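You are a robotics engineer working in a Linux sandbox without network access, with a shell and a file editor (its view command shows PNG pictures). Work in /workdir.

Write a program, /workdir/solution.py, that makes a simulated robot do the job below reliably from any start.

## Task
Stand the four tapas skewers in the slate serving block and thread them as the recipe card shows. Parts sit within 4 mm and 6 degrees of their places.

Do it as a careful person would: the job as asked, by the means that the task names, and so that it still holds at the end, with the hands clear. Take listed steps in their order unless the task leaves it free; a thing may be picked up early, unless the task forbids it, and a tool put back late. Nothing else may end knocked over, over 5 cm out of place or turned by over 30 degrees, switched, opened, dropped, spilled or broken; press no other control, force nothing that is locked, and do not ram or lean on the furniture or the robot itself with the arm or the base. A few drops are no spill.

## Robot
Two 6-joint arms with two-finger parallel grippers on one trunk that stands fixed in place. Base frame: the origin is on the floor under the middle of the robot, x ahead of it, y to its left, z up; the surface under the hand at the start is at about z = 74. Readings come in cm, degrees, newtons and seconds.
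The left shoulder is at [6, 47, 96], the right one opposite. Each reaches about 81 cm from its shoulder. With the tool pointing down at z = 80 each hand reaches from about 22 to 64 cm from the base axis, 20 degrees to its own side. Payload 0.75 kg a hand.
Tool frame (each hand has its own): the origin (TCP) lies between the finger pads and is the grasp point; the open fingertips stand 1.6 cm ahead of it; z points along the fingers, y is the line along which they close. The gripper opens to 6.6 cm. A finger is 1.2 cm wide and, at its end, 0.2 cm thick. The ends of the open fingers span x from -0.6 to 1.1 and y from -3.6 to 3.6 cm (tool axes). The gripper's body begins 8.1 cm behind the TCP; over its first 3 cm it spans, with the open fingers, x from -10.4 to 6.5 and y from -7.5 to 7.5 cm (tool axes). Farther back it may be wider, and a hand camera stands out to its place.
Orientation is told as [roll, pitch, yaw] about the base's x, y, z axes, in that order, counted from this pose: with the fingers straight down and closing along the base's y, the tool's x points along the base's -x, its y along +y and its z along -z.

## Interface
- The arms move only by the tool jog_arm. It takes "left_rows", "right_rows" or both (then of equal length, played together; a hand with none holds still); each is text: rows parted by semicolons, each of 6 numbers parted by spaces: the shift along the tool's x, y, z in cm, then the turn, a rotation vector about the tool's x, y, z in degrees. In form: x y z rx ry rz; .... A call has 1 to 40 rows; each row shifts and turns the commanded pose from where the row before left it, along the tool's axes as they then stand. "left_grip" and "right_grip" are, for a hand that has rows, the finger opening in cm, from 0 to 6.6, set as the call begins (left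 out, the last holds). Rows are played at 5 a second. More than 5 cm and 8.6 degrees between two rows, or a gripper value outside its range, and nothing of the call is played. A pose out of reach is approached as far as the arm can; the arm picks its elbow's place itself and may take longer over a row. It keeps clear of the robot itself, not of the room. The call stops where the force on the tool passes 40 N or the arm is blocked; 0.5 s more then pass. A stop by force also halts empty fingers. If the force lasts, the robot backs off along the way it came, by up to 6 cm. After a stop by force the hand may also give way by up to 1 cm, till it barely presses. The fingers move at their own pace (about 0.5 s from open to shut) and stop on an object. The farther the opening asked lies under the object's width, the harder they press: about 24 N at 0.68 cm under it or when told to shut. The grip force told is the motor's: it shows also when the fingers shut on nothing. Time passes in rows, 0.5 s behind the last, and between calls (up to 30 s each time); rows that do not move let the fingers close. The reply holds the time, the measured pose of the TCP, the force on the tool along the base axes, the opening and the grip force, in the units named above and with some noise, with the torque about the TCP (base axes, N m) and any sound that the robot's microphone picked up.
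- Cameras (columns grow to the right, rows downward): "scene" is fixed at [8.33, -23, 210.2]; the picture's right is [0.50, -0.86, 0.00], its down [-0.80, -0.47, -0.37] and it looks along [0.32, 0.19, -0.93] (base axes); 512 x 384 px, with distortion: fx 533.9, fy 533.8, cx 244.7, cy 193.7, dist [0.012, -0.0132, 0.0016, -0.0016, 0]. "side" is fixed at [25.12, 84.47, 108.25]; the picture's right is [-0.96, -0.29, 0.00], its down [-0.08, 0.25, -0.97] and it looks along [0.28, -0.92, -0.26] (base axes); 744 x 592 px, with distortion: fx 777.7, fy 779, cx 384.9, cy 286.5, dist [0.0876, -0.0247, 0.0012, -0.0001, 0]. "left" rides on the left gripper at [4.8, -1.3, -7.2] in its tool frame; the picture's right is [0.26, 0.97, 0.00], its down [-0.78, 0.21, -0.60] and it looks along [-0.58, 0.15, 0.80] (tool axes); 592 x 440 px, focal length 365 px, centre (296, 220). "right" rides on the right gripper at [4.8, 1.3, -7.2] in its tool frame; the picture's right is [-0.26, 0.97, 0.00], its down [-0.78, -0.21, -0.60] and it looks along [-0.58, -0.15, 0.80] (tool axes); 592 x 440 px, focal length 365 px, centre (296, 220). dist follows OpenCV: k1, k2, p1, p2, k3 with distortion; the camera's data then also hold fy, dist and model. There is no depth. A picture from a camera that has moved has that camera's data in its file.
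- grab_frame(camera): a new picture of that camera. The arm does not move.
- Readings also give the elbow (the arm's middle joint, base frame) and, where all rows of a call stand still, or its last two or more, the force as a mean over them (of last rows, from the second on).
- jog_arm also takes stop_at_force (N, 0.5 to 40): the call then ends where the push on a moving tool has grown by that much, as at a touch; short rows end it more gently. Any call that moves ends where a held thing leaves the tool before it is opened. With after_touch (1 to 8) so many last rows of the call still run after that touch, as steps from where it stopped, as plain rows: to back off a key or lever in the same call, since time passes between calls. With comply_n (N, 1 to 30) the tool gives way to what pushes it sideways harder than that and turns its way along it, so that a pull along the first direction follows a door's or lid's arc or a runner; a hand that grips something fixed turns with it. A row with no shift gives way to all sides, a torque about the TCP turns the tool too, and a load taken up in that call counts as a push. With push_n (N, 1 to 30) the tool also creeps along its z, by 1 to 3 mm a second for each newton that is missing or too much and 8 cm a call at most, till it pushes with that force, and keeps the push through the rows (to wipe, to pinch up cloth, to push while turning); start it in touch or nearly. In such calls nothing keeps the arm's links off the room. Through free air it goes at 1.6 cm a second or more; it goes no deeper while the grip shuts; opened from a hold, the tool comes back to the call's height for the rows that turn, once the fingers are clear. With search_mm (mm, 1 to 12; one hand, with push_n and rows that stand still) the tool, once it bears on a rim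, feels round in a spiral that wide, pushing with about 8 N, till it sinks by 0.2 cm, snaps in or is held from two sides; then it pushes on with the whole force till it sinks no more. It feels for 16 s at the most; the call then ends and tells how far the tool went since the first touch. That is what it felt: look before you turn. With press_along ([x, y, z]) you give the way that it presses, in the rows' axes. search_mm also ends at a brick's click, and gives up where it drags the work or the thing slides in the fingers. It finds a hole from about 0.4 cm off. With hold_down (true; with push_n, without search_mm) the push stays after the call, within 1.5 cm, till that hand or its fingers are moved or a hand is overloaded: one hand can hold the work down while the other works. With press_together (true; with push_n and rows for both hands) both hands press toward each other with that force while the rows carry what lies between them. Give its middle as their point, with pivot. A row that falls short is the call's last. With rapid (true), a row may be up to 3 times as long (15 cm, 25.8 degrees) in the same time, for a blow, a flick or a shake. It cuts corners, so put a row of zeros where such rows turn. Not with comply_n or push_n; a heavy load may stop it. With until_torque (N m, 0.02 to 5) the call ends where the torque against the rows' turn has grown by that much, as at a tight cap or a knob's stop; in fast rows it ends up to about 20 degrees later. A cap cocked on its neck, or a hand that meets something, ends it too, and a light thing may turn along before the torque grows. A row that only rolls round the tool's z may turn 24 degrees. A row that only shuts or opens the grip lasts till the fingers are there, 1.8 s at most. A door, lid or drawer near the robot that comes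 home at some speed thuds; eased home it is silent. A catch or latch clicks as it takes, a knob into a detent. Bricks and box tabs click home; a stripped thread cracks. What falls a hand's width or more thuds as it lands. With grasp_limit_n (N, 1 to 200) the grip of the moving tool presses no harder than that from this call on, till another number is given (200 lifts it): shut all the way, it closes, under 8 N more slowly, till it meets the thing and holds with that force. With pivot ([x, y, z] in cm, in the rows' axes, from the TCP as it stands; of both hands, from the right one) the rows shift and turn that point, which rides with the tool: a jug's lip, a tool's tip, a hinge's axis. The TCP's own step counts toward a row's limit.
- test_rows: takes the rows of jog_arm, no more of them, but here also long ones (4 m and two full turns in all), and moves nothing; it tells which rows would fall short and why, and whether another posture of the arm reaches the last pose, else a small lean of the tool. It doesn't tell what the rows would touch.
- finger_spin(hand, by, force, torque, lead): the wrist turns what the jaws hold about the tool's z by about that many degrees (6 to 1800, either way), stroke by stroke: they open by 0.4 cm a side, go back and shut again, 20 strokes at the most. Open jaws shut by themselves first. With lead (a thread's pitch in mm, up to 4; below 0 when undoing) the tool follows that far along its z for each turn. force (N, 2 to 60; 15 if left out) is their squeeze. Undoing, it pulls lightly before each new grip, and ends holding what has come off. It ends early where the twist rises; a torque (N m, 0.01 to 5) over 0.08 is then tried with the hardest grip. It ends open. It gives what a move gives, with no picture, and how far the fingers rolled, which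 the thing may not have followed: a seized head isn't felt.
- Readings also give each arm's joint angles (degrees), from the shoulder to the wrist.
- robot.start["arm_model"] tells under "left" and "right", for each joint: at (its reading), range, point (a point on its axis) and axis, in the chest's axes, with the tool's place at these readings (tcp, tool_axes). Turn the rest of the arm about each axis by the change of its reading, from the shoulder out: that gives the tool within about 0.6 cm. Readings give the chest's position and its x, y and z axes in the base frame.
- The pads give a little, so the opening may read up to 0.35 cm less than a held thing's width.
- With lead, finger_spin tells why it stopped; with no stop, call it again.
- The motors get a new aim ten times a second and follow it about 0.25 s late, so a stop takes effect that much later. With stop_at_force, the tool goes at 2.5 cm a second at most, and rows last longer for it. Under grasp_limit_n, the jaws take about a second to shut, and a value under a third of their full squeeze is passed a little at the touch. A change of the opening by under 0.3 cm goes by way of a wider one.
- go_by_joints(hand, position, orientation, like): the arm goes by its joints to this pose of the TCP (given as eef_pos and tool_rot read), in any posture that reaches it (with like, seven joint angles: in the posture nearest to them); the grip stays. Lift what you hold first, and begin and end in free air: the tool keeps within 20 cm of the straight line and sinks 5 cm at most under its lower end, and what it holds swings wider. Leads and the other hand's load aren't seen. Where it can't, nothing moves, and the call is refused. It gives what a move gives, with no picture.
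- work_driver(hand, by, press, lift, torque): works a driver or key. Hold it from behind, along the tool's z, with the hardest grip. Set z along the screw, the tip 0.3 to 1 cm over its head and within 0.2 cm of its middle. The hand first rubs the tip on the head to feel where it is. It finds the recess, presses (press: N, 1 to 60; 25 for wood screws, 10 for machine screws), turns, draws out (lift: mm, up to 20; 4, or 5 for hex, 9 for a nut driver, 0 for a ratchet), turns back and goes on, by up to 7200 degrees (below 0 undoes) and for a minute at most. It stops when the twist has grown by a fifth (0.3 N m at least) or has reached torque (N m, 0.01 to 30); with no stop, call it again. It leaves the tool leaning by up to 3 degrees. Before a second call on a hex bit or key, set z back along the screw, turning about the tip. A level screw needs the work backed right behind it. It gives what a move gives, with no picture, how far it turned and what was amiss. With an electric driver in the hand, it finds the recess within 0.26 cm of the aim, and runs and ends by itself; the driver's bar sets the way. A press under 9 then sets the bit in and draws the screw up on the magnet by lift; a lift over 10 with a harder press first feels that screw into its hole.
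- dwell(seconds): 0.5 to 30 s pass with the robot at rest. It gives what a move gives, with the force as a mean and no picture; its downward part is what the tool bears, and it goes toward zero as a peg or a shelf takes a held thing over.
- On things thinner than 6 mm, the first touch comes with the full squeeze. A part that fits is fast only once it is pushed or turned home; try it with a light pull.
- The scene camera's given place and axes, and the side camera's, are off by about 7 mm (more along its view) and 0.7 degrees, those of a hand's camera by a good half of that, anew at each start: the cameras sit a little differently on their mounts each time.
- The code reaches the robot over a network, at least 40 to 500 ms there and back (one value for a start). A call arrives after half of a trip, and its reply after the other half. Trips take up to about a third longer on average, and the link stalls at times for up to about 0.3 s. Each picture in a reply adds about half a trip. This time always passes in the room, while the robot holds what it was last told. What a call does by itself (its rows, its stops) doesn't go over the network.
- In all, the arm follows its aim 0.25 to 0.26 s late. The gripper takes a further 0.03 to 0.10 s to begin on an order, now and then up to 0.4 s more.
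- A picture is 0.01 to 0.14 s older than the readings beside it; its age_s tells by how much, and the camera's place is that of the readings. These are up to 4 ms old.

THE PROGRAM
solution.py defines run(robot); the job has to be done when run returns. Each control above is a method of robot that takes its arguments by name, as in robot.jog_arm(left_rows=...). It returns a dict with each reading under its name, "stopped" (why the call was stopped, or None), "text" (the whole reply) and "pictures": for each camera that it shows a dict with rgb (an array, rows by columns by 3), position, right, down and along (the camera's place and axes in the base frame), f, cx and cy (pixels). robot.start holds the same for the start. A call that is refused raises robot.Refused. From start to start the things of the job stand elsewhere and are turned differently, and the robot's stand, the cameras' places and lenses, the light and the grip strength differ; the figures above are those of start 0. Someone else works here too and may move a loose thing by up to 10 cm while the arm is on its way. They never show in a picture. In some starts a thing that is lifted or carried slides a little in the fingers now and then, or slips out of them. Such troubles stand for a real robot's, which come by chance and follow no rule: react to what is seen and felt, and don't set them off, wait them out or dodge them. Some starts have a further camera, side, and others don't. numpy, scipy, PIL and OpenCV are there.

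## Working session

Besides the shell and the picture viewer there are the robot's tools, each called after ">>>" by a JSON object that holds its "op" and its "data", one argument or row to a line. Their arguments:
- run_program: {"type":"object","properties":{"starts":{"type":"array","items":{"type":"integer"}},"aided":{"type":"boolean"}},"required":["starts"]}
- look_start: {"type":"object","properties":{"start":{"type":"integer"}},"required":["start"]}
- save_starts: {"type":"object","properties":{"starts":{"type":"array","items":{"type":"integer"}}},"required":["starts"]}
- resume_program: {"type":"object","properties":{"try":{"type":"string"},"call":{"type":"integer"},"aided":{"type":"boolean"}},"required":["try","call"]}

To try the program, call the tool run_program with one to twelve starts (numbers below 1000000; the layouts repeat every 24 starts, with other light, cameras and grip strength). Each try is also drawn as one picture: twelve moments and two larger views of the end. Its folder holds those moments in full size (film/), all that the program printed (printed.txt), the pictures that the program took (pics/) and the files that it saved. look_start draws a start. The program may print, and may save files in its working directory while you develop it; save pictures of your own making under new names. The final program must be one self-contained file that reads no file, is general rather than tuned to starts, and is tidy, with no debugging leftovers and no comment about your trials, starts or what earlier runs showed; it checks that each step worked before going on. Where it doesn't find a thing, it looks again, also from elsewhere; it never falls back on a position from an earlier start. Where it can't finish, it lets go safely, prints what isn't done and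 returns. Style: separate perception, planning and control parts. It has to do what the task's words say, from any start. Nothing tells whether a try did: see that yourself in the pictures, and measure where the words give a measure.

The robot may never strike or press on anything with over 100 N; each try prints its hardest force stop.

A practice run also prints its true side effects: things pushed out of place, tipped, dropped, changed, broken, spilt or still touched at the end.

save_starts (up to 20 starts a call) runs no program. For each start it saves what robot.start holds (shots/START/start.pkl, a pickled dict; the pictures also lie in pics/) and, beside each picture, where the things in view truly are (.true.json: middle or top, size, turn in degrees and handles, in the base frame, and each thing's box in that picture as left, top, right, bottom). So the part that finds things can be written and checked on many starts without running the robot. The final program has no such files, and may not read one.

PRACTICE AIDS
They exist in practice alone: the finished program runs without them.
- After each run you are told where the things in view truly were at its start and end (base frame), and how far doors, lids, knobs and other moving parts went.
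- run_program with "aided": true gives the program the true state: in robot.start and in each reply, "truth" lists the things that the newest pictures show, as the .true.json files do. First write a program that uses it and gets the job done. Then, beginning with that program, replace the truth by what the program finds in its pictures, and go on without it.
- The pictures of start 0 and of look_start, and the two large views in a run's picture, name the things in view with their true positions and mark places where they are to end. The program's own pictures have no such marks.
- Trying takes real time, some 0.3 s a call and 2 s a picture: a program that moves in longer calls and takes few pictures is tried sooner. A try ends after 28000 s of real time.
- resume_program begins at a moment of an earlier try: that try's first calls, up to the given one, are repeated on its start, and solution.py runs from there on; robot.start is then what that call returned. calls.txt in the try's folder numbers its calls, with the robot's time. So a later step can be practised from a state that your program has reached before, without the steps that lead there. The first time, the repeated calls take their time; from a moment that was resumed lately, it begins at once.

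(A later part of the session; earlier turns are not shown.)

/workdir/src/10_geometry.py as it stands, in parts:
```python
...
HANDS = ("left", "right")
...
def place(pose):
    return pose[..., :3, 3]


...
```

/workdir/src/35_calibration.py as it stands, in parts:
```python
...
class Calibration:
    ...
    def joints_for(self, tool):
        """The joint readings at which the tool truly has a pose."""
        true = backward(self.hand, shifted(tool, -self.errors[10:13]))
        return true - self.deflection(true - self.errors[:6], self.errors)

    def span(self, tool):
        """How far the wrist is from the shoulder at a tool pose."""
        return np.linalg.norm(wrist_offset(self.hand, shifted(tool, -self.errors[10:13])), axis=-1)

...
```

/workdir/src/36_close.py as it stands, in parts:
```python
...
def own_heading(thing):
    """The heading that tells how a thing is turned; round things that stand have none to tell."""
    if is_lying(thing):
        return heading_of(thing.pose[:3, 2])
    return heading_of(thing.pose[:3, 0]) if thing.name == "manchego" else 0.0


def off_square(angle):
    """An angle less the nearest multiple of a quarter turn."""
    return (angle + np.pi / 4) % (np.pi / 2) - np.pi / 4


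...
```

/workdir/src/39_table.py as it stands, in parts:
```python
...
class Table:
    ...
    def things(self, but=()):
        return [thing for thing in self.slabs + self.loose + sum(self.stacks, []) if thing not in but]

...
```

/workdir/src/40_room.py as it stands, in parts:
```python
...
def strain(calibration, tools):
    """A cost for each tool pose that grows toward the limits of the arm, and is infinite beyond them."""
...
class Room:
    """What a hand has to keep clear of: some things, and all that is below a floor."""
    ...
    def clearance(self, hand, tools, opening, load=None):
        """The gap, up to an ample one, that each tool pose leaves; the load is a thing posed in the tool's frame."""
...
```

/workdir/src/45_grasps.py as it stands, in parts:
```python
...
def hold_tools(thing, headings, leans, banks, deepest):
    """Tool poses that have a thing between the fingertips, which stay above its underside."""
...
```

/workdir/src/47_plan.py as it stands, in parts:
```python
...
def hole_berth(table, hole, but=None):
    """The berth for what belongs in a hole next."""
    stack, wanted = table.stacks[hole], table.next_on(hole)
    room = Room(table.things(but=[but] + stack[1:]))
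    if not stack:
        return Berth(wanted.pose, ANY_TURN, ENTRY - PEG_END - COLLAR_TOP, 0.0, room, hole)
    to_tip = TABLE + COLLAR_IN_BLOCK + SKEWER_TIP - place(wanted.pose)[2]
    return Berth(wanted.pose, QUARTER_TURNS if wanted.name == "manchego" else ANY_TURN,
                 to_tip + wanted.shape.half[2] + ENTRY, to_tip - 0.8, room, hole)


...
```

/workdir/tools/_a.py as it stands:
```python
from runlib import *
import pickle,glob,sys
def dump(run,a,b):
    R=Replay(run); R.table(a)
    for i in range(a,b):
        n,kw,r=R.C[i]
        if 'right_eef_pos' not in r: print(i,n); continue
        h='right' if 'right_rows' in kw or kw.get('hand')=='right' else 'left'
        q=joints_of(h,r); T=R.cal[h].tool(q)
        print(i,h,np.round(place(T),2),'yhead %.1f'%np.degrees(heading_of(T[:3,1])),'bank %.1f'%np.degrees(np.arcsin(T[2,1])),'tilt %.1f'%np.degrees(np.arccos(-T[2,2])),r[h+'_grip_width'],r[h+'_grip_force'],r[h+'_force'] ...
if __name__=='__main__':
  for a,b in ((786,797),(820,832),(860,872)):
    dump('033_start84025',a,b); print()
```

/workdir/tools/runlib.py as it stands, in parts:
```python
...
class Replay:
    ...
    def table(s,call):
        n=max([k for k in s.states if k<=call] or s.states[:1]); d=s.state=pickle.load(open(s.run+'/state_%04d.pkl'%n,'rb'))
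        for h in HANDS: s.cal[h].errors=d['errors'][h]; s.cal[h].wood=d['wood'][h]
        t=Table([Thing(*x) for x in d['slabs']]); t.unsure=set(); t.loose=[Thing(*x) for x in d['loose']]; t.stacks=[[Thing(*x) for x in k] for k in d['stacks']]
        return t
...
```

View /workdir/runs/035_start120005/film.png

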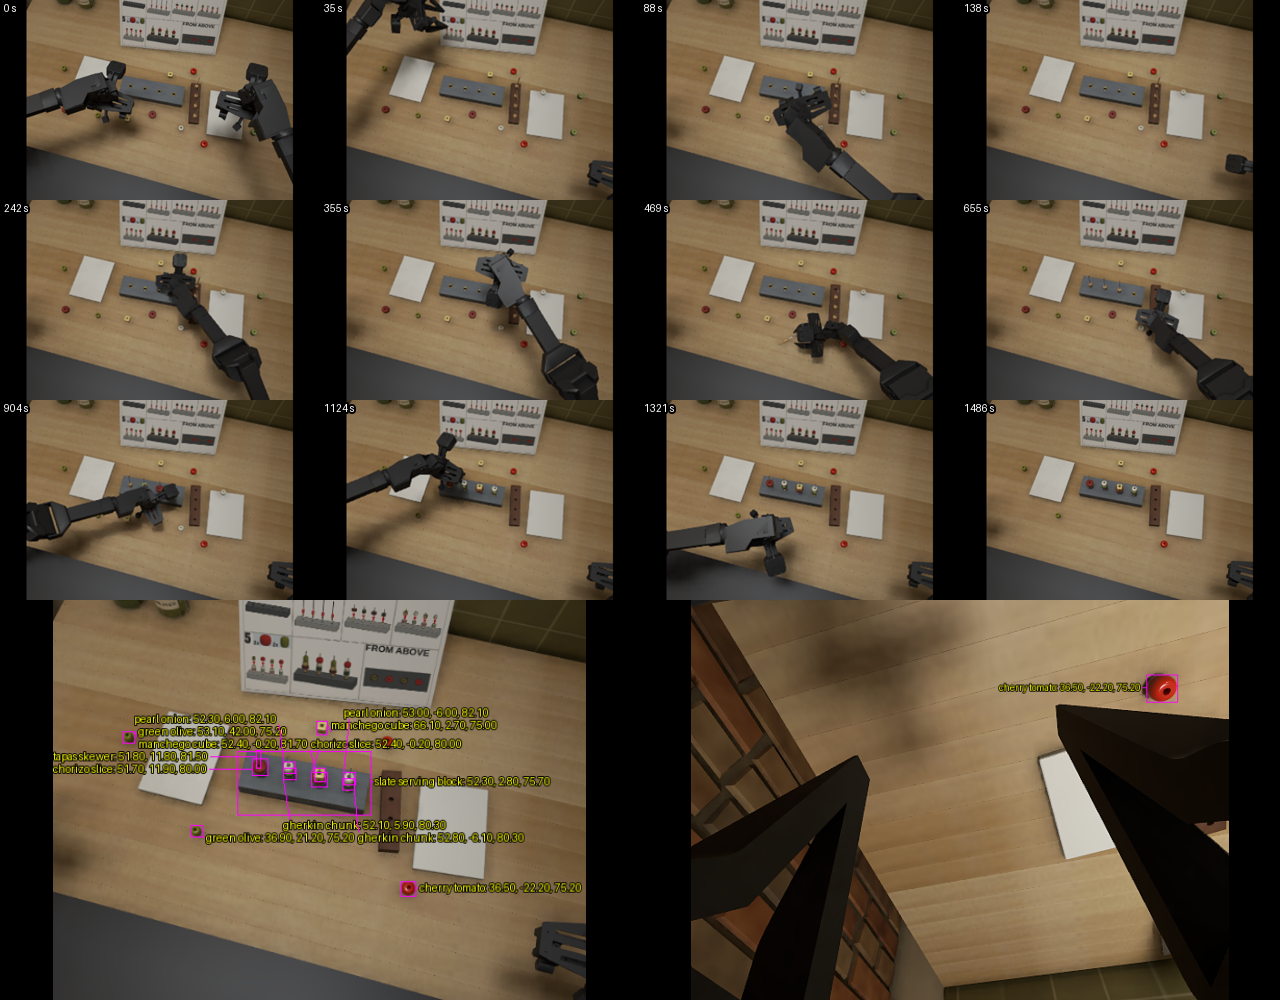

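```bash
cd /workdir && cat > tools/_b.py <<'E'
from _a import *
R=Replay('035_start120005'); t=R.table(148)
c=[x for x in t.loose if x.name=='manchego' and place(x.pose)[0]>60][0]; room=Room(t.things())
for h in HANDS:
    cal=R.cal[h]
    H,L,B=(g.ravel() for g in np.meshgrid(np.radians(np.arange(0,360,5.)),np.radians(np.arange(-70,71,2.5)),np.radians(np.arange(-45,46,7.5))))
    tools=hold_tools(c,H,L,B,0.15); s=strain(cal,tools); ok=np.isfinite(s)
    g=np.full(len(s),-9.); g[ok]=room.clearance(h,tools[ok],3.6)
    print(h,'reach',ok.sum(),'best gaps')
    for i in np.argsort(-g)[:12]: print('  head %.0f lean %.0f bank %.0f askew %.0f gap %.2f strain %.1f'%(*np.degrees([H[i],L[i],B[i],off_square(H[i]-own_heading(c))]),g[i],s[i]),np.degrees(cal.joints_for(tools[i])).round(),'%.1f'%cal.span(tools[i]))
for run,a,b in (('035_start120015',654,666),('035_start120015',739,750),('035_start120015',775,786),('035_start120002',898,910)):
    print(run); dump(run,a,b)
E
./py tools/_b.py | grep -v grab_frame; sed -n '/^108 /,/^293 /p' runs/035_start120039/notes.txt | grep -vE "track|follow" | cut -c1-140 | head -40; grep -E "^(6[4-9]|7[0-9])[0-9] .*(close|holds|tops|reseat)" runs/035_start120015/notes.txt | cut -c1-130
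```

```text
left reach 9 best gaps
  head 280 lean 35 bank 45 askew 7 gap -1.19 strain 10.9 [-37.  70. -44.  12.  10.  46.] 57.9
  head 115 lean -42 bank -45 askew 22 gap -1.26 strain 12.1 [-39.  70. -41.  71.  10. 158.] 57.4
  head 345 lean 53 bank -45 askew -18 gap -1.33 strain 13.5 [ -34.   70.  -38. -123.   10.   75.] 56.8
  head 275 lean 35 bank 45 askew 2 gap -1.45 strain 10.9 [-36.  70. -44. -17.  10.  78.] 57.9
  head 120 lean -48 bank -45 askew 27 gap -1.48 strain 12.7 [-40.  70. -39.  97.  11. 130.] 57.1
  head 95 lean -35 bank -45 askew 2 gap -1.50 strain 10.8 [-35.  70. -44. -20.  10. -99.] 57.8
  head 10 lean 42 bank -45 askew 7 gap -1.55 strain 11.8 [ -39.   70.  -42.   67.   10. -130.] 57.5
  head 185 lean -35 bank 45 askew 2 gap -1.71 strain 10.8 [-36.  69. -44. -21.  10. 142.] 57.8
  head 165 lean -53 bank 45 askew -18 gap -1.92 strain 13.5 [ -34.   69.  -37. -128.   10. -100.] 56.6
  head 350 lean 70 bank 30 askew -13 gap -9.00 strain inf [-49.  92. -79.  79.  47. -62.] 61.4
  head 350 lean 70 bank 38 askew -13 gap -9.00 strain inf [-49.  92. -79.  81.  49. -57.] 62.0
  head 350 lean 70 bank 45 askew -13 gap -9.00 strain inf [-50.  92. -79.  84.  52. -52.] 62.6
right reach 0 best gaps
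  head 0 lean -70 bank -45 askew -3 gap -9.00 strain inf [ 34.  88. -78.  42. 149.  85.] 98.5
  head 0 lean -70 bank -38 askew -3 gap -9.00 strain inf [ 34.  87. -78.  42. 147.  79.] 98.0
  head 0 lean -70 bank -30 askew -3 gap -9.00 strain inf [ 33.  87. -78.  43. 145.  72.] 97.5
  head 0 lean -70 bank -22 askew -3 gap -9.00 strain inf [ 33.  87. -78.  44. 143.  66.] 97.0
  head 0 lean -70 bank -15 askew -3 gap -9.00 strain inf [ 32.  87. -78.  45. 141.  59.] 96.6
  head 0 lean -70 bank -7 askew -3 gap -9.00 strain inf [ 32.  87. -78.  46. 139.  53.] 96.1
  head 0 lean -70 bank 0 askew -3 gap -9.00 strain inf [ 31.  87. -78.  48. 137.  48.] 95.6
  head 0 lean -70 bank 7 askew -3 gap -9.00 strain inf [ 31.  87. -78.  50. 135.  42.] 95.1
  head 0 lean -70 bank 15 askew -3 gap -9.00 strain inf [ 31.  87. -78.  53. 134.  36.] 94.7
  head 0 lean -70 bank 22 askew -3 gap -9.00 strain inf [ 30.  87. -78.  55. 133.  31.] 94.2
  head 0 lean -70 bank 30 askew -3 gap -9.00 strain inf [ 30.  87. -78.  58. 132.  25.] 93.9
  head 0 lean -70 bank 38 askew -3 gap -9.00 strain inf [ 29.  88. -78.  60. 131.  20.] 93.5
035_start120015
654 left [49.34 47.16 76.05] yhead 85.7 bank 0.0 tilt 10.0 3.72 0.1 [-3.6, -1.2, 1.3] [ 2. 31. 19. -5. 32.  6.] 
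656 left [49.41 47.13 75.78] yhead 85.5 bank 0.0 tilt 9.8 3.72 0.0 [-3.3, -0.5, 1.8] [ 2. 31. 18. -5. 31.  6.] 
657 left [49.55 47.16 75.79] yhead 85.4 bank 0.0 tilt 10.1 1.97 17.8 [-0.3, 0.2, 1.1] [ 2. 32. 18. -5. 31.  6.] 
658 left [49.35 47.25 79.29] yhead 85.8 bank 0.3 tilt 9.7 1.97 18.1 [-0.4, 0.9, -2.5] [ 2. 27. 18. -4. 37.  5.] 
660 left [48.06 10.09 91.08] yhead 32.7 bank 6.2 tilt 13.3 1.97 18.2 [1.9, -0.9, 1.8] [-41.  36. -23.  -1.  66.  15.] 
662 left [57.52 18.36 90.96] yhead 34.8 bank -3.6 tilt 9.1 1.97 17.9 [-7.0, 3.5, -0.5] [-25.  51. -53. -11.  87.  28.] 
664 left [53.01 14.11 91.1 ] yhead 37.9 bank 0.9 tilt 10.9 1.97 18.4 [7.9, -5.1, 0.1] [-33.  41. -33.  -6.  73.  19.] 
035_start120015
740 right [37.   -9.69 76.4 ] yhead 140.0 bank -0.1 tilt 0.5 4.38 0.0 [0.1, 0.3, 1.4] [52. 43. -6. -6. 54. -1.] 
741 right [37.03 -9.73 76.24] yhead 139.8 bank 0.1 tilt 0.5 2.57 18.4 [-0.4, -0.1, 2.7] [52. 43. -6. -5. 54. -1.] 
742 right [37.45 -9.32 80.07] yhead 139.4 bank -0.1 tilt 0.4 2.57 19.2 [0.6, 1.5, -2.9] [52. 39. -7. -6. 58. -0.] 
744 right [33.94 -8.03 78.84] yhead 148.2 bank -0.8 tilt 1.1 2.57 19.5 [3.2, 3.7, -2.4] [57. 39. -3. -6. 54. -4.] 
746 right [33.8  -8.02 76.74] yhead 147.9 bank 0.2 tilt 0.6 2.57 18.8 [-0.3, 0.0, 1.5] [57. 41. -3. -5. 52. -5.] 
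747 right [34.08 -7.82 76.24] yhead 148.2 bank -0.2 tilt 1.2 2.56 18.4 [-1.7, -3.3, 4.6] [57. 42. -3. -6. 51. -5.] 
748 right [34.05 -7.79 76.2 ] yhead 148.3 bank -0.3 tilt 1.1 3.59 0.3 [-3.4, -4.7, 6.6] [57. 42. -3. -6. 51. -5.] 
749 right [34.05 -8.01 78.89] yhead 148.4 bank -0.6 tilt 1.2 3.59 0.1 [2.8, 4.5, -2.1] [57. 39. -3. -6. 54. -5.] 
035_start120015
776 left [60.68  6.75 83.97] yhead 54.7 bank -0.1 tilt 34.8 3.67 0.2 [-6.1, 4.2, 0.8] [-35.  54. -38.  -3.  40.  -2.] 
777 left [61.31  6.1  82.78] yhead 54.5 bank -0.4 tilt 34.9 3.67 0.2 [-6.3, 4.2, 1.1] [-35.  58. -43.  -3.  41.  -2.] 
778 left [61.33  6.09 82.77] yhead 54.5 bank -0.4 tilt 35.0 1.97 19.6 [-2.6, 2.0, 0.9] [-35.  58. -43.  -3.  41.  -1.] 
779 left [61.51  6.03 83.07] yhead 46.5 bank -0.2 tilt 35.0 1.97 19.6 [-6.7, 4.4, -0.4] [-34.  59. -45. -11.  43.  13.] 
780 left [61.52  6.03 83.08] yhead 46.4 bank -0.2 tilt 35.1 2.98 0.1 [-3.4, 2.6, 0.5] [-34.  59. -45. -11.  43.  13.] 
781 left [61.57  6.2  91.  ] yhead 46.4 bank 0.0 tilt 34.6 2.98 0.0 [0.9, -0.8, -3.7] [-34.  55. -53. -10.  55.  11.] 
782 left [61.57  6.18 91.08] yhead 46.4 bank 0.0 tilt 34.7 2.98 0.1 [0.9, -0.7, -2.0] [-34.  55. -53. -10.  55.  11.] 
783 left [61.67  6.14 91.58] yhead 46.5 bank 0.2 tilt 35.0 4.01 0.0 [-1.0, 0.7, -1.4] [-34.  55. -54. -10.  56.  11.] 
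784 left [61.56  6.1  91.97] yhead 46.6 bank -0.1 tilt 35.7 4.01 0.1 [9.9, -6.7, 0.5] [-34.  54. -52. -10.  55.  11.] 
785 left [61.    6.59 95.54] yhead 46.7 bank 0.2 tilt 36.4 4.01 0.0 [8.3, -4.6, 0.7] [-34.  50. -51. -10.  57.  10.] 
035_start120002
898 left [61.73 13.6  92.17] yhead 60.2 bank 0.0 tilt 45.3 4.35 0.1 [5.3, -3.2, -1.2] [-31.  36. -16.  -2.  24.  -3.] 
900 left [65.11 10.81 87.42] yhead 59.6 bank -0.3 tilt 44.6 4.35 0.1 [-6.0, 4.0, 0.7] [-31.  50. -32.  -3.  28.  -2.] 
902 left [66.67 10.25 86.2 ] yhead 60.1 bank -0.2 tilt 45.1 4.35 0.0 [-6.7, 3.2, 0.9] [-31.  55. -39.  -2.  29.  -3.] 
903 left [67.59  9.73 85.15] yhead 60.2 bank -0.2 tilt 45.1 4.35 0.0 [-6.2, 5.0, -0.4] [-31.  59. -45.  -2.  31.  -3.] 
904 left [67.73  9.79 85.14] yhead 60.3 bank -0.1 tilt 44.9 2.56 19.1 [-0.4, -0.1, 1.2] [-31.  59. -46.  -2.  32.  -3.] 
905 left [67.42  9.7  86.58] yhead 60.5 bank 0.3 tilt 44.5 2.56 19.6 [4.7, -2.2, -1.5] [-31.  58. -46.  -1.  34.  -4.] 
906 left [67.19  9.59 86.97] yhead 60.6 bank 0.6 tilt 44.2 2.56 19.3 [1.8, -1.4, -1.5] [-31.  57. -46.  -0.  34.  -5.] 
907 left [67.32  9.49 86.94] yhead 60.6 bank 0.6 tilt 44.7 2.56 19.5 [-5.9, 2.7, 0.9] [-31.  57. -46.  -0.  34.  -5.] 
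908 left [67.51  9.38 87.08] yhead 60.6 bank 0.5 tilt 45.5 3.59 0.1 [2.1, -2.2, 1.1] [-31.  57. -46.   0.  33.  -5.] 
909 left [67.35  9.44 91.5 ] yhead 59.9 bank -0.1 tilt 45.0 3.59 0.1 [0.5, -0.2, -2.3] [-31.  55. -50.  -2.  40.  -3.] 
108  held 0.87 [0.24 0.01 1.55] moved 0.09 1.6 axis [-0.88  0.   -0.47] w 1.27
108 !!! Rethink
108 === left skewer [30.    7.87 74.73] t90 h-90 -> 0 cost 5.0 lean 31 drop 0.0 open 1.3
114  held 0.93 [0.23 0.01 1.57] moved 0.02 0.6 axis [-0.88  0.   -0.47] w 1.27
114  hole [0.02 0.11 0.05] 3
123  enter True 2,5/0.71 0,7/0.72 0,6/0.75 -23,11/0.90 -1,-1/0.93 -1,-0/0.93 -2,1/0.93 10,-18/-0.71 [-1.2, 0.9, 3.2] p79 r62
124  held 0.86 [0.22 0.01 1.59] moved 0.02 1.3 axis [-0.89  0.01 -0.45] w 1.27
125  home [-0.1  -0.1   0.18] [-4.5, 3.3, 2.6]
129  seated 0.92 skewer [0.04 0.1  0.07] t0.4  1 
129 === right skewer [ 58.22 -10.62  77.91] t0 h0 -> [30.    8.   74.69] cost 24.1 lean 50 drop 0.4 open 3.0
134  seated 0.93 skewer [0.01 0.03 0.06] t0.3  2 
134  seated 0.92 skewer [-0.   -0.    0.01] t0.3  2 
142  held 0.94 [ 0.28 -0.02  1.45] moved 0.10 0.7 axis [ 0.77  0.   -0.63] w 1.28
144  held 0.87 [ 0.26 -0.02  1.46] moved 0.02 0.5 axis [ 0.77  0.   -0.64] w 1.28
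150 === left skewer [29.87  7.97 74.7 ] t90 h-90 -> 3 cost 11.4 lean 30 drop 0.0 open 3.5
163  held 0.90 [0.12 0.02 1.65] moved 0.25 2.9 axis [-0.89  0.   -0.45] w 1.25
163 !!! Rethink
163 === left skewer [29.9   7.9  74.72] t89 h-91 -> [48.   34.   75.89] cost 17.2 lean 31 drop 0.0 open 1.2
165  held 0.93 [0.11 0.02 1.66] moved 0.01 1.7 axis [-0.88  0.   -0.48] w 1.25
171 === left skewer [47.87 33.78 75.89] t90 h-0 -> 3 cost 10.9 lean 30 drop 0.0 open 3.5
183  held 0.94 [0.22 0.02 1.37] moved 0.03 1.1 axis [-0.88  0.01 -0.48] w 1.29
183 !!! Rethink
183 === left skewer [47.87 33.77 75.78] t90 h-0 -> [48.   34.   75.89] cost 18.1 lean 30 drop 0.0 open 1.3
185  held 0.95 [0.22 0.03 1.38] moved 0.01 0.9 axis [-0.88  0.01 -0.47] w 1.29
191 === left skewer [47.97 33.96 75.89] t90 h-1 -> 3 cost 11.0 lean 30 drop 0.0 open 3.5
203  held 0.94 [0.16 0.03 1.51] moved 0.11 1.4 axis [-0.88  0.   -0.47] w 1.27
203 !!! Rethink
203 === left skewer [47.98 33.96 75.77] t89 h-1 -> [48.   34.   75.89] cost 17.3 lean 30 drop 0.0 open 1.3
205  held 0.94 [0.17 0.03 1.49] moved 0.02 0.1 axis [-0.88  0.   -0.47] w 1.27
211 === left skewer [47.98 33.69 75.9 ] t89 h0 -> 3 cost 11.7 lean 30 drop 0.0 open 3.5
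223  held 0.95 [0.21 0.02 1.28] moved 0.24 1.2 axis [-0.88  0.01 -0.48] w 1.28
223 !!! Rethink
223 === left skewer [47.94 33.71 75.77] t90 h0 -> [48.   34.   75.89] cost 18.1 lean 30 drop 0.0 open 1.3
225  held 0.95 [0.2  0.02 1.29] moved 0.01 0.5 axis [-0.88  0.01 -0.47] w 1.28
231 === left skewer [48.3  33.93 75.9 ] t90 h-0 -> 3 cost 10.5 lean 30 drop 0.0 open 3.5
243  held 0.95 [0.27 0.02 1.5 ] moved 0.08 1.3 axis [-0.88  0.01 -0.47] w 1.29
243 !!! Rethink
243 === left skewer [48.32 33.93 75.78] t90 h-0 -> [48.   34.   75.89] cost 17.3 lean 29 drop 0.0 open 1.3
245  held 0.96 [0.27 0.02 1.51] moved 0.00 0.3 axis [-0.88  0.01 -0.47] w 1.29
251 === left skewer [48.18 33.96 75.89] t90 h-0 -> 3 cost 11.0 lean 30 drop 0.0 open 3.5
646  tops chorizo 0.12 onion 0.14 manchego 0.07 onion 0.22 cubes 8.9
646 === reseat 2 manchego [61.56  6.02 81.66] t1 h-35 None
682  tops manchego 0.13 onion 0.14 manchego 0.07 onion 0.22 cubes -8.8 8.9
697  tops manchego 0.09 onion 0.16 manchego 0.08 onion 0.22 cubes -8.2 8.5
697 === reseat 0 manchego [52.97 14.34 81.69] t1 h38 left cost 2.5 lean 10 drop 0.0 open 3.7
704  close manchego home [-0.06 -0.07 -0.  ] moved [ 0.08 -0.06 -0.11] yaw -8.3
706  close manchego home [-0.06 -0.07 -0.  ] moved [ 0.12 -0.07 -0.1 ] yaw -8.2
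709  holds [ 0.58 -0.    0.96] w 1.99
713  tops manchego 0.18 onion 0.16 manchego 0.08 onion 0.22 cubes -8.2 8.5
731  tops manchego 0.13 onion 0.13 manchego 0.05 onion 0.21 cubes 1.0 8.1
731 === reseat 2 manchego [61.52  6.02 81.65] t1 h-36 None
751  tops manchego 0.13 onion 0.13 manchego 0.05 onion 0.21 cubes 1.0 8.1
767  tops manchego 0.11 onion 0.09 manchego 0.08 onion 0.12 cubes -0.2 8.7
767 === reseat 2 manchego [61.5   6.01 81.63] t0 h-35 left cost 6.6 lean 35 drop 0.0 open 3.7
773  close manchego home [ 0.07 -0.03 -0.  ] moved [ 0.08 -0.05  0.06] yaw 8.3
775  close manchego home [ 0.07 -0.03 -0.  ] moved [ 0.08 -0.03  0.07] yaw 8.3
778  holds [0.39 0.   1.03] w 1.97
781  tops manchego 0.11 onion 0.09 manchego 0.01 onion 0.12 cubes -0.2 8.3
```

```bash
cd /workdir; ls; ls src; wc -l src/*; diff -r src keep/src_035 && echo same
```

```text
__pycache__
dev
keep
pics
py
runs
shots
solution.py
src
start0
tools
view
10_geometry.py
20_models.py
30_views.py
32_fitting.py
35_calibration.py
36_close.py
38_finding.py
39_table.py
40_room.py
42_looks.py
45_grasps.py
47_plan.py
50_arm.py
60_job.py
   219 src/10_geometry.py
   162 src/20_models.py
   201 src/30_views.py
    95 src/32_fitting.py
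   142 src/35_calibration.py
    88 src/36_close.py
   341 src/38_finding.py
   140 src/39_table.py
   139 src/40_room.py
    94 src/42_looks.py
   147 src/45_grasps.py
   233 src/47_plan.py
   167 src/50_arm.py
   551 src/60_job.py
  2719 total
same
```

```bash
cd /workdir; cat src/45_grasps.py; cat src/47_plan.py
```

```text
# =============================================================================
# Planning: grasps, and moves of one thing from where it is to where it belongs
# =============================================================================

BACK_OFF, RELEASE = 7.0, 0.9
PAD_MIDDLE, FINGERTIP = 0.3, 1.66
TIGHTEST = 0.05
ANY_TURN, QUARTER_TURNS = np.radians(np.arange(0.0, 360.0, 10.0)), np.radians(np.arange(0.0, 360.0, 90.0))

# A place for a thing: its pose there, the turns about its own axis that will do, how far above the pose
# the straight way in begins and the thing may be let go, what is around, and the block's hole if it is one.
Berth = namedtuple("Berth", "pose turns entry highest_release room hole")
# How to pick: how much wider than the thing the fingers open, how far past its middle they reach,
# and in degrees the step between the poses that are tried, how far the pads may be askew and how the hand may bank.
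Style = namedtuple("Style", "cost spare depth step askew banks")
PICK_STYLES = (Style(0.0, 1.6, 0.8, 5.0, 30.0, (0.0,)),
               Style(2.0, 0.8, 0.4, 2.5, 30.0, (-8.0, 0.0, 8.0)),
               Style(5.0, 0.6, 0.15, 1.25, 30.0, (-15.0, -8.0, 0.0, 8.0, 15.0)))
SQUARE_STYLES = tuple(style._replace(askew=0.0, banks=(0.0,)) for style in PICK_STYLES)
Pick = namedtuple("Pick", "cost tool grip opening")
Placing = namedtuple("Placing", "cost pose drop")
Move = namedtuple("Move", "cost thing hand pick berth way")


def backed(tools, distance):
    return tools @ frame(np.multiply.outer(distance, -UP))


def crowding(gaps):
    return np.where(gaps > TIGHTEST, 2.0 * excess(1.3 - gaps, 1.0), np.inf)


def hold_tools(thing, headings, leans, banks, deepest):
    """Tool poses that have a thing between the fingertips, which stay above its underside."""
    half = thing.shape.parts[0].corners.max(0)
    beneath = min(half[0], half[2]) - 0.25 - 0.5 * np.abs(np.sin(leans)) - (half[0] + 0.4) * np.abs(np.sin(banks))
    ahead = np.minimum(np.maximum(beneath / np.cos(leans), 0.35), deepest)
    grasp = np.stack([np.full(len(leans), PAD_MIDDLE), np.zeros(len(leans)), FINGERTIP - ahead], -1)
    tools = frame(place(thing.pose), leaning(headings, leans, banks)) @ frame(-grasp)
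    return shifted(tools, np.multiply.outer(np.maximum(ahead * np.cos(leans) - beneath, 0.0), UP))


def picks_in_style(calibration, room, thing, style):
    """The best way to pick a thing up for each way that it can sit in the hand."""
    lying = is_lying(thing)
    square, askew = np.radians(np.arange(0.0, 360.0, 2 * style.step)), [0.0]
    if thing.name == "manchego" or lying:
        square = own_heading(thing) + QUARTER_TURNS
        askew = np.radians(np.arange(-style.askew, style.askew + 0.1, 1.5 * style.step))
    square, askew, leans, banks = (grid.ravel() for grid in np.meshgrid(
        square, askew, np.radians(np.arange(-55.0, 55.1, style.step)), np.radians(style.banks)))
    tools = hold_tools(thing, square + askew, leans, banks, style.depth)
    grips = inverse(hold_tools(thing, square, leans, 0.0 * banks, style.depth)) @ thing.pose
    half = thing.shape.parts[0].corners.max(0)
    openings = style.spare + 2 * (half.max() if lying else half[0]) + 2.0 * np.abs(np.sin(askew))
    if thing.name == "manchego":
        openings += 2.0 * np.abs(np.sin(banks))
    cost = (style.cost + strain(calibration, tools) + (leans / 0.7) ** 2 + (askew / 0.2) ** 2 + (banks / 0.2) ** 2
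            + 0.2 * strain(calibration, backed(tools, BACK_OFF)) + 0.2 * strain(calibration, shifted(tools, 2.0 * UP)))
    for failed in thing.failed_picks:
        cost += 3.0 * (np.sum(axes(tools) * axes(failed), (1, 2)) > 1.0 + 2.0 * np.cos(np.radians(25)))
    if thing.name == "skewer":
        cost[np.abs(grips[:, 1, 2]) > 0.3] = np.inf
    worst = np.zeros(len(cost))
    for distance in (0.0, 1.0, 2.5, 4.5, BACK_OFF):
        left = np.isfinite(cost + worst)
        if left.any():
            worst[left] = np.maximum(worst[left], crowding(room.clearance(
                calibration.hand, backed(tools[left], distance), openings[left])))
    cost, best = cost + worst, {}
    for index in np.argsort(cost)[:np.isfinite(cost).sum()]:
        best.setdefault(tuple(np.round(grips[index, :3, 2] * 15.0) + 0.0), index)
    return [Pick(cost[index], tools[index], grips[index], openings[index]) for index in best.values()]


def picks(calibration, room, thing, styles):
    """Ways to pick a thing up; the more cramped styles are tried where the others give no good way."""
    found = []
    for style in styles:
        if not any(pick.cost < style.cost + 3.0 for pick in found):
            found += picks_in_style(calibration, room, thing, style)
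    return found


def following(tool, before, after):
    """A tool pose, planned for a thing as it seemed to lie before, for where it has been seen since."""
    swing = about(2, off_square(own_heading(after) - own_heading(before)))
    return frame(place(after.pose), swing) @ frame(-place(before.pose)) @ tool


def placings(calibration, name, grips, berth):
    """The best way to bring a thing into a berth, or None, for each way that it sits in the hand."""
    hand, poses = calibration.hand, berth.pose @ frame(rotation=about(2, berth.turns))
    if name != "skewer":
        poses = np.concatenate([poses, poses @ frame(rotation=about(0, np.pi))])
    owner, poses = np.repeat(np.arange(len(grips)), len(poses)), np.tile(poses, (len(grips), 1, 1))
    tools = poses @ inverse(np.array(grips))[owner]
    sensible = (tools[:, 2, 2] < -np.cos(np.radians(68))) & (np.abs(tools[:, 2, 1]) < 0.35)
    owner, poses, tools = owner[sensible], poses[sensible], tools[sensible]
    width = 2 * SHAPES[name].parts[0].corners[:, 0].max()
    worst, cost, drops = np.zeros(len(tools)), np.full(len(tools), np.inf), np.zeros(len(tools))
    for height in np.append(np.linspace(berth.entry, 0.4, int(berth.entry / 1.2) + 2), 0.0):
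        here = np.where(np.isfinite(worst), strain(calibration, shifted(tools, height * UP)), np.inf)
        left = np.isfinite(here)
        if left.any():
            here[left] += crowding(np.minimum(*(berth.room.clearance(hand, shifted(tools[left], height * UP), opening)
                                                for opening in (width, width + RELEASE))))
        worst = np.maximum(worst, here)
        if height <= berth.highest_release:
            better = worst + 1.2 * height + 1.5 * (height > 0.0) < cost
            cost[better], drops[better] = (worst + 1.2 * height + 1.5 * (height > 0.0))[better], height
    cost += (np.arccos(np.minimum(-tools[:, 2, 2], 1.0)) / 0.7) ** 2
    best = [None] * len(grips)
    for index in np.argsort(cost)[:np.isfinite(cost).sum()]:
        best[owner[index]] = best[owner[index]] or Placing(cost[index], poses[index], drops[index])
    return best


def cost_of(option):
    return option.cost


def cheapest(options):
    return min((option for option in options if option is not None), key=cost_of, default=None)


def pick_options(calibrations, things, thing, styles=PICK_STYLES):
    """By hand, the ways to pick up one of some things."""
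    room = Room(things)
    return {hand: picks(calibrations[hand], room, thing, styles) for hand in HANDS if within_reach(hand, thing.pose)}


def within_reach(hand, pose):
    return np.linalg.norm((place(pose) - SHOULDER[hand])[:2]) < LONGEST_SPAN + HAND_LENGTH


def direct_move(calibrations, thing, options, berth):
    """The best move of a thing straight into a berth, by one of its picks; None if there is none."""
    moves = []
    for hand, choices in options.items():
        if choices and within_reach(hand, berth.pose):
            ways = placings(calibrations[hand], thing.name, [pick.grip for pick in choices], berth)
            moves += [Move(pick.cost + way.cost, thing, hand, pick, berth, way)
                      for pick, way in zip(choices, ways) if way]
    return cheapest(moves)


# =============================================================================
# Planning: which move comes next
# =============================================================================

DETOUR, HOPELESS = 6.0, 80.0
# How far above a hole or a skewer's tip the last, careful part of the way begins.
ENTRY = 1.5
# How far a skewer may lean and a cube be turned; once it is covered, and harder to get at, a cube is allowed more.
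LEANING, TURNED, TURNED_COVERED = np.radians([2.0, 3.5, 4.5])
# How far a threaded piece may be from the axis of its hole.
ASTRAY = 0.27


def hole_berth(table, hole, but=None):
    """The berth for what belongs in a hole next."""
    stack, wanted = table.stacks[hole], table.next_on(hole)
    room = Room(table.things(but=[but] + stack[1:]))
    if not stack:
        return Berth(wanted.pose, ANY_TURN, ENTRY - PEG_END - COLLAR_TOP, 0.0, room, hole)
    to_tip = TABLE + COLLAR_IN_BLOCK + SKEWER_TIP - place(wanted.pose)[2]
    return Berth(wanted.pose, QUARTER_TURNS if wanted.name == "manchego" else ANY_TURN,
                 to_tip + wanted.shape.half[2] + ENTRY, to_tip - 0.8, room, hole)


def free_spots(table, thing):
    """Spots on the table or on a board that have room around them, and how much."""
    spots = GRID[::4, ::4].reshape(-1, 3)
    spots = spots[(spots[:, 0] > 25.0) & (spots[:, 0] < 62.0) & (np.abs(spots[:, 1]) < 46.0)]
    spots = spots + np.multiply.outer(support(spots, table.slabs), UP)
    others = table.things(but=[thing])
    spots = spots[~covered(spots, others, ("block", "rack", "card"), 4.0)
                  & (covered(spots, others, ("board",), 2.5) == covered(spots, others, ("board",), -2.0))]
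    skin = np.concatenate([carry(other.pose, other.shape.skin) for other in others if other.name != "board"])
    space = KDTree(skin[:, :2]).query(spots[:, :2])[0]
    return spots[space > 3.5], space[space > 3.5]


def resting_berths(table, thing, spot):
    """Berths at a spot: upright if the thing can stand, and lying in various directions if it cannot or lies."""
    room, half = Room(table.things(but=[thing])), thing.shape.parts[0].corners.max(0)
    berths = [] if thing.name == "skewer" else [Berth(frame(spot + half[2] * UP), ANY_TURN, 3.0, 0.4, room, None)]
    if thing.name == "skewer" or tilt_of(thing.pose) > np.radians(65):
        for heading in np.radians(np.arange(0.0, 360.0, 45.0)):
            pose = frame(spot + half[0] * UP, about(2, heading) @ about(1, np.pi / 2))
            beads = carry(pose, thing.shape.beads[:, :3])
            if room.tree.query(beads)[0].min() > 2.5 and np.all(support(beads, table.slabs) == spot[2]):
                berths.append(Berth(pose, QUARTER_TURNS if thing.name == "manchego" else ANY_TURN, 3.0, 0.4, room, None))
    return berths


def laying_down(calibration, table, load, tool):
    """A tool pose near another that has a load just above a free spot, however it sits in the hand; or None."""
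    spots, space = free_spots(table, load)
    spots = spots[np.argsort(np.linalg.norm(spots - place(tool), axis=1) - 3.0 * np.minimum(space, 9.0))[:60:4]]
    headings, leans = np.meshgrid(ANY_TURN[::2], np.radians(np.arange(-50.0, 51.0, 10.0)))
    tools = frame(rotation=leaning(headings.ravel(), leans.ravel(), 0.0))
    lowest = carry(tools, np.concatenate([carry(load.pose, load.shape.corners), FINGER]))[..., 2].min(1)
    heights = np.tile((tools @ load.pose)[:, 2, 3] - lowest, len(spots))
    tools = shifted(tools, spots[:, None] + np.multiply.outer(0.5 - lowest, UP)).reshape(-1, 4, 4)
    cost = heights + strain(calibration, tools) + strain(calibration, shifted(tools, 3.0 * UP))
    best = np.argsort(cost)[:min(300, np.isfinite(cost).sum())]
    if len(best):
        best = best[Room(table.things()).clearance(calibration.hand, tools[best], 4.0) > 1.0]
    return tools[best[0]] if len(best) else None


def way_home(piece, table):
    """The level shift that would bring a threaded piece over the middle of its hole."""
    holes = carry(table.block.pose, np.outer(BLOCK_HOLES, [1.0, 0.0, 0.0]))
    return min((holes - place(piece.pose)) * [1.0, 1.0, 0.0], key=np.linalg.norm)


def turn_on_block(piece, table):
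    return off_square(own_heading(piece) - heading_of(table.block.pose[:3, 0]))


def is_crooked(part, table):
    """Whether a top piece is off its place, as it is on a leaning skewer, or a cube is not square with the block."""
    if part.name != "manchego":
        return part.name in RECIPE[-1] and np.linalg.norm(way_home(part, table)) > ASTRAY
    allowed = TURNED_COVERED if any(part in stack[:-1] for stack in table.stacks) else TURNED
    return abs(turn_on_block(part, table)) > allowed


def reseating_move(calibrations, table, hole, piece):
    """The best move that takes hold of a threaded piece and sets it straight in its place; None if there is none."""
    earlier, stack = table.foreseen(0), table.stacks[hole]
    del earlier.stacks[hole][stack.index(piece):]
    berth = hole_berth(earlier, hole)
    berth = berth._replace(turns=[0.0], highest_release=berth.highest_release if piece is stack[-1] else 1.6)
    askew = about(2, turn_on_block(piece, table) * (piece.name == "manchego"))
    level = Thing(piece.name, frame(place(piece.pose), askew @ axes(berth.pose)))
    level.failed_picks = piece.failed_picks
    return direct_move(calibrations, piece, pick_options(calibrations, table.things(), level, SQUARE_STYLES), berth)


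def layer_of(thing):
    return next(number for number, names in enumerate(RECIPE) if thing.name in names)


def onward_cost(calibrations, table, thing, pose, holes):
    """What it will cost to take a thing, put down so, to one of some holes when its turn has come."""
    later, staged = table.foreseen(layer_of(thing), but=thing), Thing(thing.name, pose)
    options = pick_options(calibrations, later.things() + [staged], staged)
    moves = [direct_move(calibrations, staged, options, hole_berth(later, hole)) for hole in holes]
    return np.mean([move.cost if move else HOPELESS for move in moves]) if moves else 0.0


def holes_for(table, thing):
    layer = layer_of(thing)
    return [hole for hole, stack in enumerate(table.stacks) if len(stack) <= layer and RECIPE[layer][hole] == thing.name]


def staging_move(calibrations, table, thing, options, holes):
    """The best move of a thing to a free spot from which it gets to some holes; None if there is none."""
    spots, space = free_spots(table, thing)
    stretch = {hand: np.linalg.norm((spots - SHOULDER[hand])[:, :2], axis=1) for hand in HANDS}
    cramped = (excess(9.0 - space, 3.0) + excess(13.0 - PEDESTAL.distance(spots), 3.0)
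               + 2.0 * covered(spots, table.slabs, ("block",), 12.0))
    pairs = itertools.product([hand for hand in options if options[hand]], HANDS) if len(spots) else ()
    awkward = {(giver, taker): sum(excess(np.abs(stretch[hand] - 45.0) - 7.0, 7.0) for hand in {giver, taker})
               + cramped for giver, taker in pairs}
    best = None
    for _ in range(5):
        for (giver, _), drawback in awkward.items():
            spot = spots[drawback.argmin()]
            drawback[np.linalg.norm(spots - spot, axis=1) < 7.0] += 100.0
            for berth in resting_berths(table, thing, spot):
                move = direct_move(calibrations, thing, {giver: options[giver]}, berth)
                if move and (best is None or move.cost + DETOUR < best.cost):
                    onward = onward_cost(calibrations, table, thing, move.way.pose, holes)
                    best = cheapest([best, move._replace(cost=move.cost + DETOUR + onward)])
        if best and best.cost < HOPELESS / 3:
            break
    return best


def rescuing_move(calibrations, table):
    """A move that puts aside a piece which the skewers would fence in."""
    for piece in table.loose:
        if piece.name in PIECES and near(piece, place(table.block.pose), 30.0):
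            fenced = table.foreseen(layer_of(piece) + 1, but=piece).things() + [piece]
            later = cheapest(sum(pick_options(calibrations, fenced, piece).values(), []))
            if later is None or later.cost > 8.0:
                options = pick_options(calibrations, table.things(), piece)
                now = cheapest(sum(options.values(), []))
                if now and (later is None or now.cost < later.cost - 4.0):
                    return staging_move(calibrations, table, piece, options, holes_for(table, piece))
    return None


def clearing_move(calibrations, table, thing):
    """A move that puts aside a piece which lies in the way of a thing."""
    for other in table.loose:
        if other.name in PIECES and other is not thing and near(other, place(thing.pose), 6.0):
            if any(pick_options(calibrations, table.things(but=[other]), thing).values()):
                return staging_move(calibrations, table, other, pick_options(calibrations, table.things(), other),
                                    holes_for(table, other))
    return None


def access_costs(calibrations, table, holes):
    """What it costs at the least to set a skewer into each of some holes, if it could be held at any slant."""
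    leans, costs = np.radians(np.arange(-60.0, 61.0, 5.0)), []
    skewer = Thing("skewer", np.eye(4))
    grips = inverse(hold_tools(skewer, 0.0 * leans, leans, 0.0 * leans, PICK_STYLES[0].depth))
    for berth in (hole_berth(table, hole) for hole in holes):
        way = cheapest(way for hand in HANDS if within_reach(hand, berth.pose)
                       for way in placings(calibrations[hand], skewer.name, grips, berth))
        costs.append(way.cost if way else HOPELESS)
    return np.array(costs)


def harmless_holes(calibrations, table):
    """The open holes that can be filled now without a skewer barring the way to another."""
    holes, bare, harms = table.open_holes(), table.foreseen(0), []
    if table.stacks[holes[0]]:
        return holes
    bare.loose = []
    before = access_costs(calibrations, bare, holes)
    for number, hole in enumerate(holes):
        bare.stacks[hole].append(bare.next_on(hole))
        after = access_costs(calibrations, bare, np.delete(holes, number))
        harms.append(np.max(after - np.delete(before, number), initial=0.0))
        bare.stacks[hole].pop()
    return [hole for hole, harm in zip(holes, harms) if harm < min(harms) + 3.0]


def shared_cost(moves, things, holes):
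    """The least that it costs to share out things among holes."""
    return min(sum(min(moves[pair].cost, 20.0) if moves.get(pair) else 20.0 for pair in zip(order, holes))
               for order in itertools.permutations(things + [None] * (len(holes) - len(things)), len(holes)))


def next_move(calibrations, table, holding=None):
    """The move to make next, or None; holding gives the pick that a hand has already made, by hand.

    The hole that is farthest from the hand that serves it comes first, since full holes bar the way.
    """
    wanted = {hole: table.next_on(hole).name for hole in table.open_holes()}
    rescue = rescuing_move(calibrations, table) if "skewer" in wanted.values() and not holding else None
    if rescue:
        return rescue
    options = {table.held: holding} if holding else {thing: pick_options(calibrations, table.things(), thing)
                                                     for thing in table.loose if thing.name in wanted.values()}
    moves = {(thing, hole): direct_move(calibrations, thing, options[thing], hole_berth(table, hole, thing))
             for thing in options for hole in wanted if wanted[hole] == thing.name}
    direct = {hole: min((move for (_, to), move in moves.items() if move and to == hole), default=None,
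                        key=lambda move: move.cost + shared_cost(moves, [other for other in options if other is not move.thing],
                                                                 [other for other in wanted if other != hole]))
              for hole in wanted}

    def remoteness(hole):
        hands = [direct[hole].hand] if direct[hole] else HANDS
        return min(np.linalg.norm(place(table.next_on(hole).pose) - SHOULDER[hand]) for hand in hands)

    holes = sorted(harmless_holes(calibrations, table), key=remoteness, reverse=True)
    for hole in holes:
        move = cheapest(moves.get((thing, hole)) for thing in options if thing.put_aside)
        if move and move.cost < 3 * DETOUR:
            return move
    for hole in holes:
        move = direct[hole]
        if move is None or move.cost > 2 * DETOUR:
            move = cheapest([move] + [staging_move(calibrations, table, thing, options[thing], [hole])
                                      for thing in options if thing.name == wanted[hole]])
        if move and move.cost < HOPELESS:
            return move
    if holding:
        return staging_move(calibrations, table, table.held, holding, holes_for(table, table.held))
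    return cheapest(clearing_move(calibrations, table, thing) for thing in options)
```

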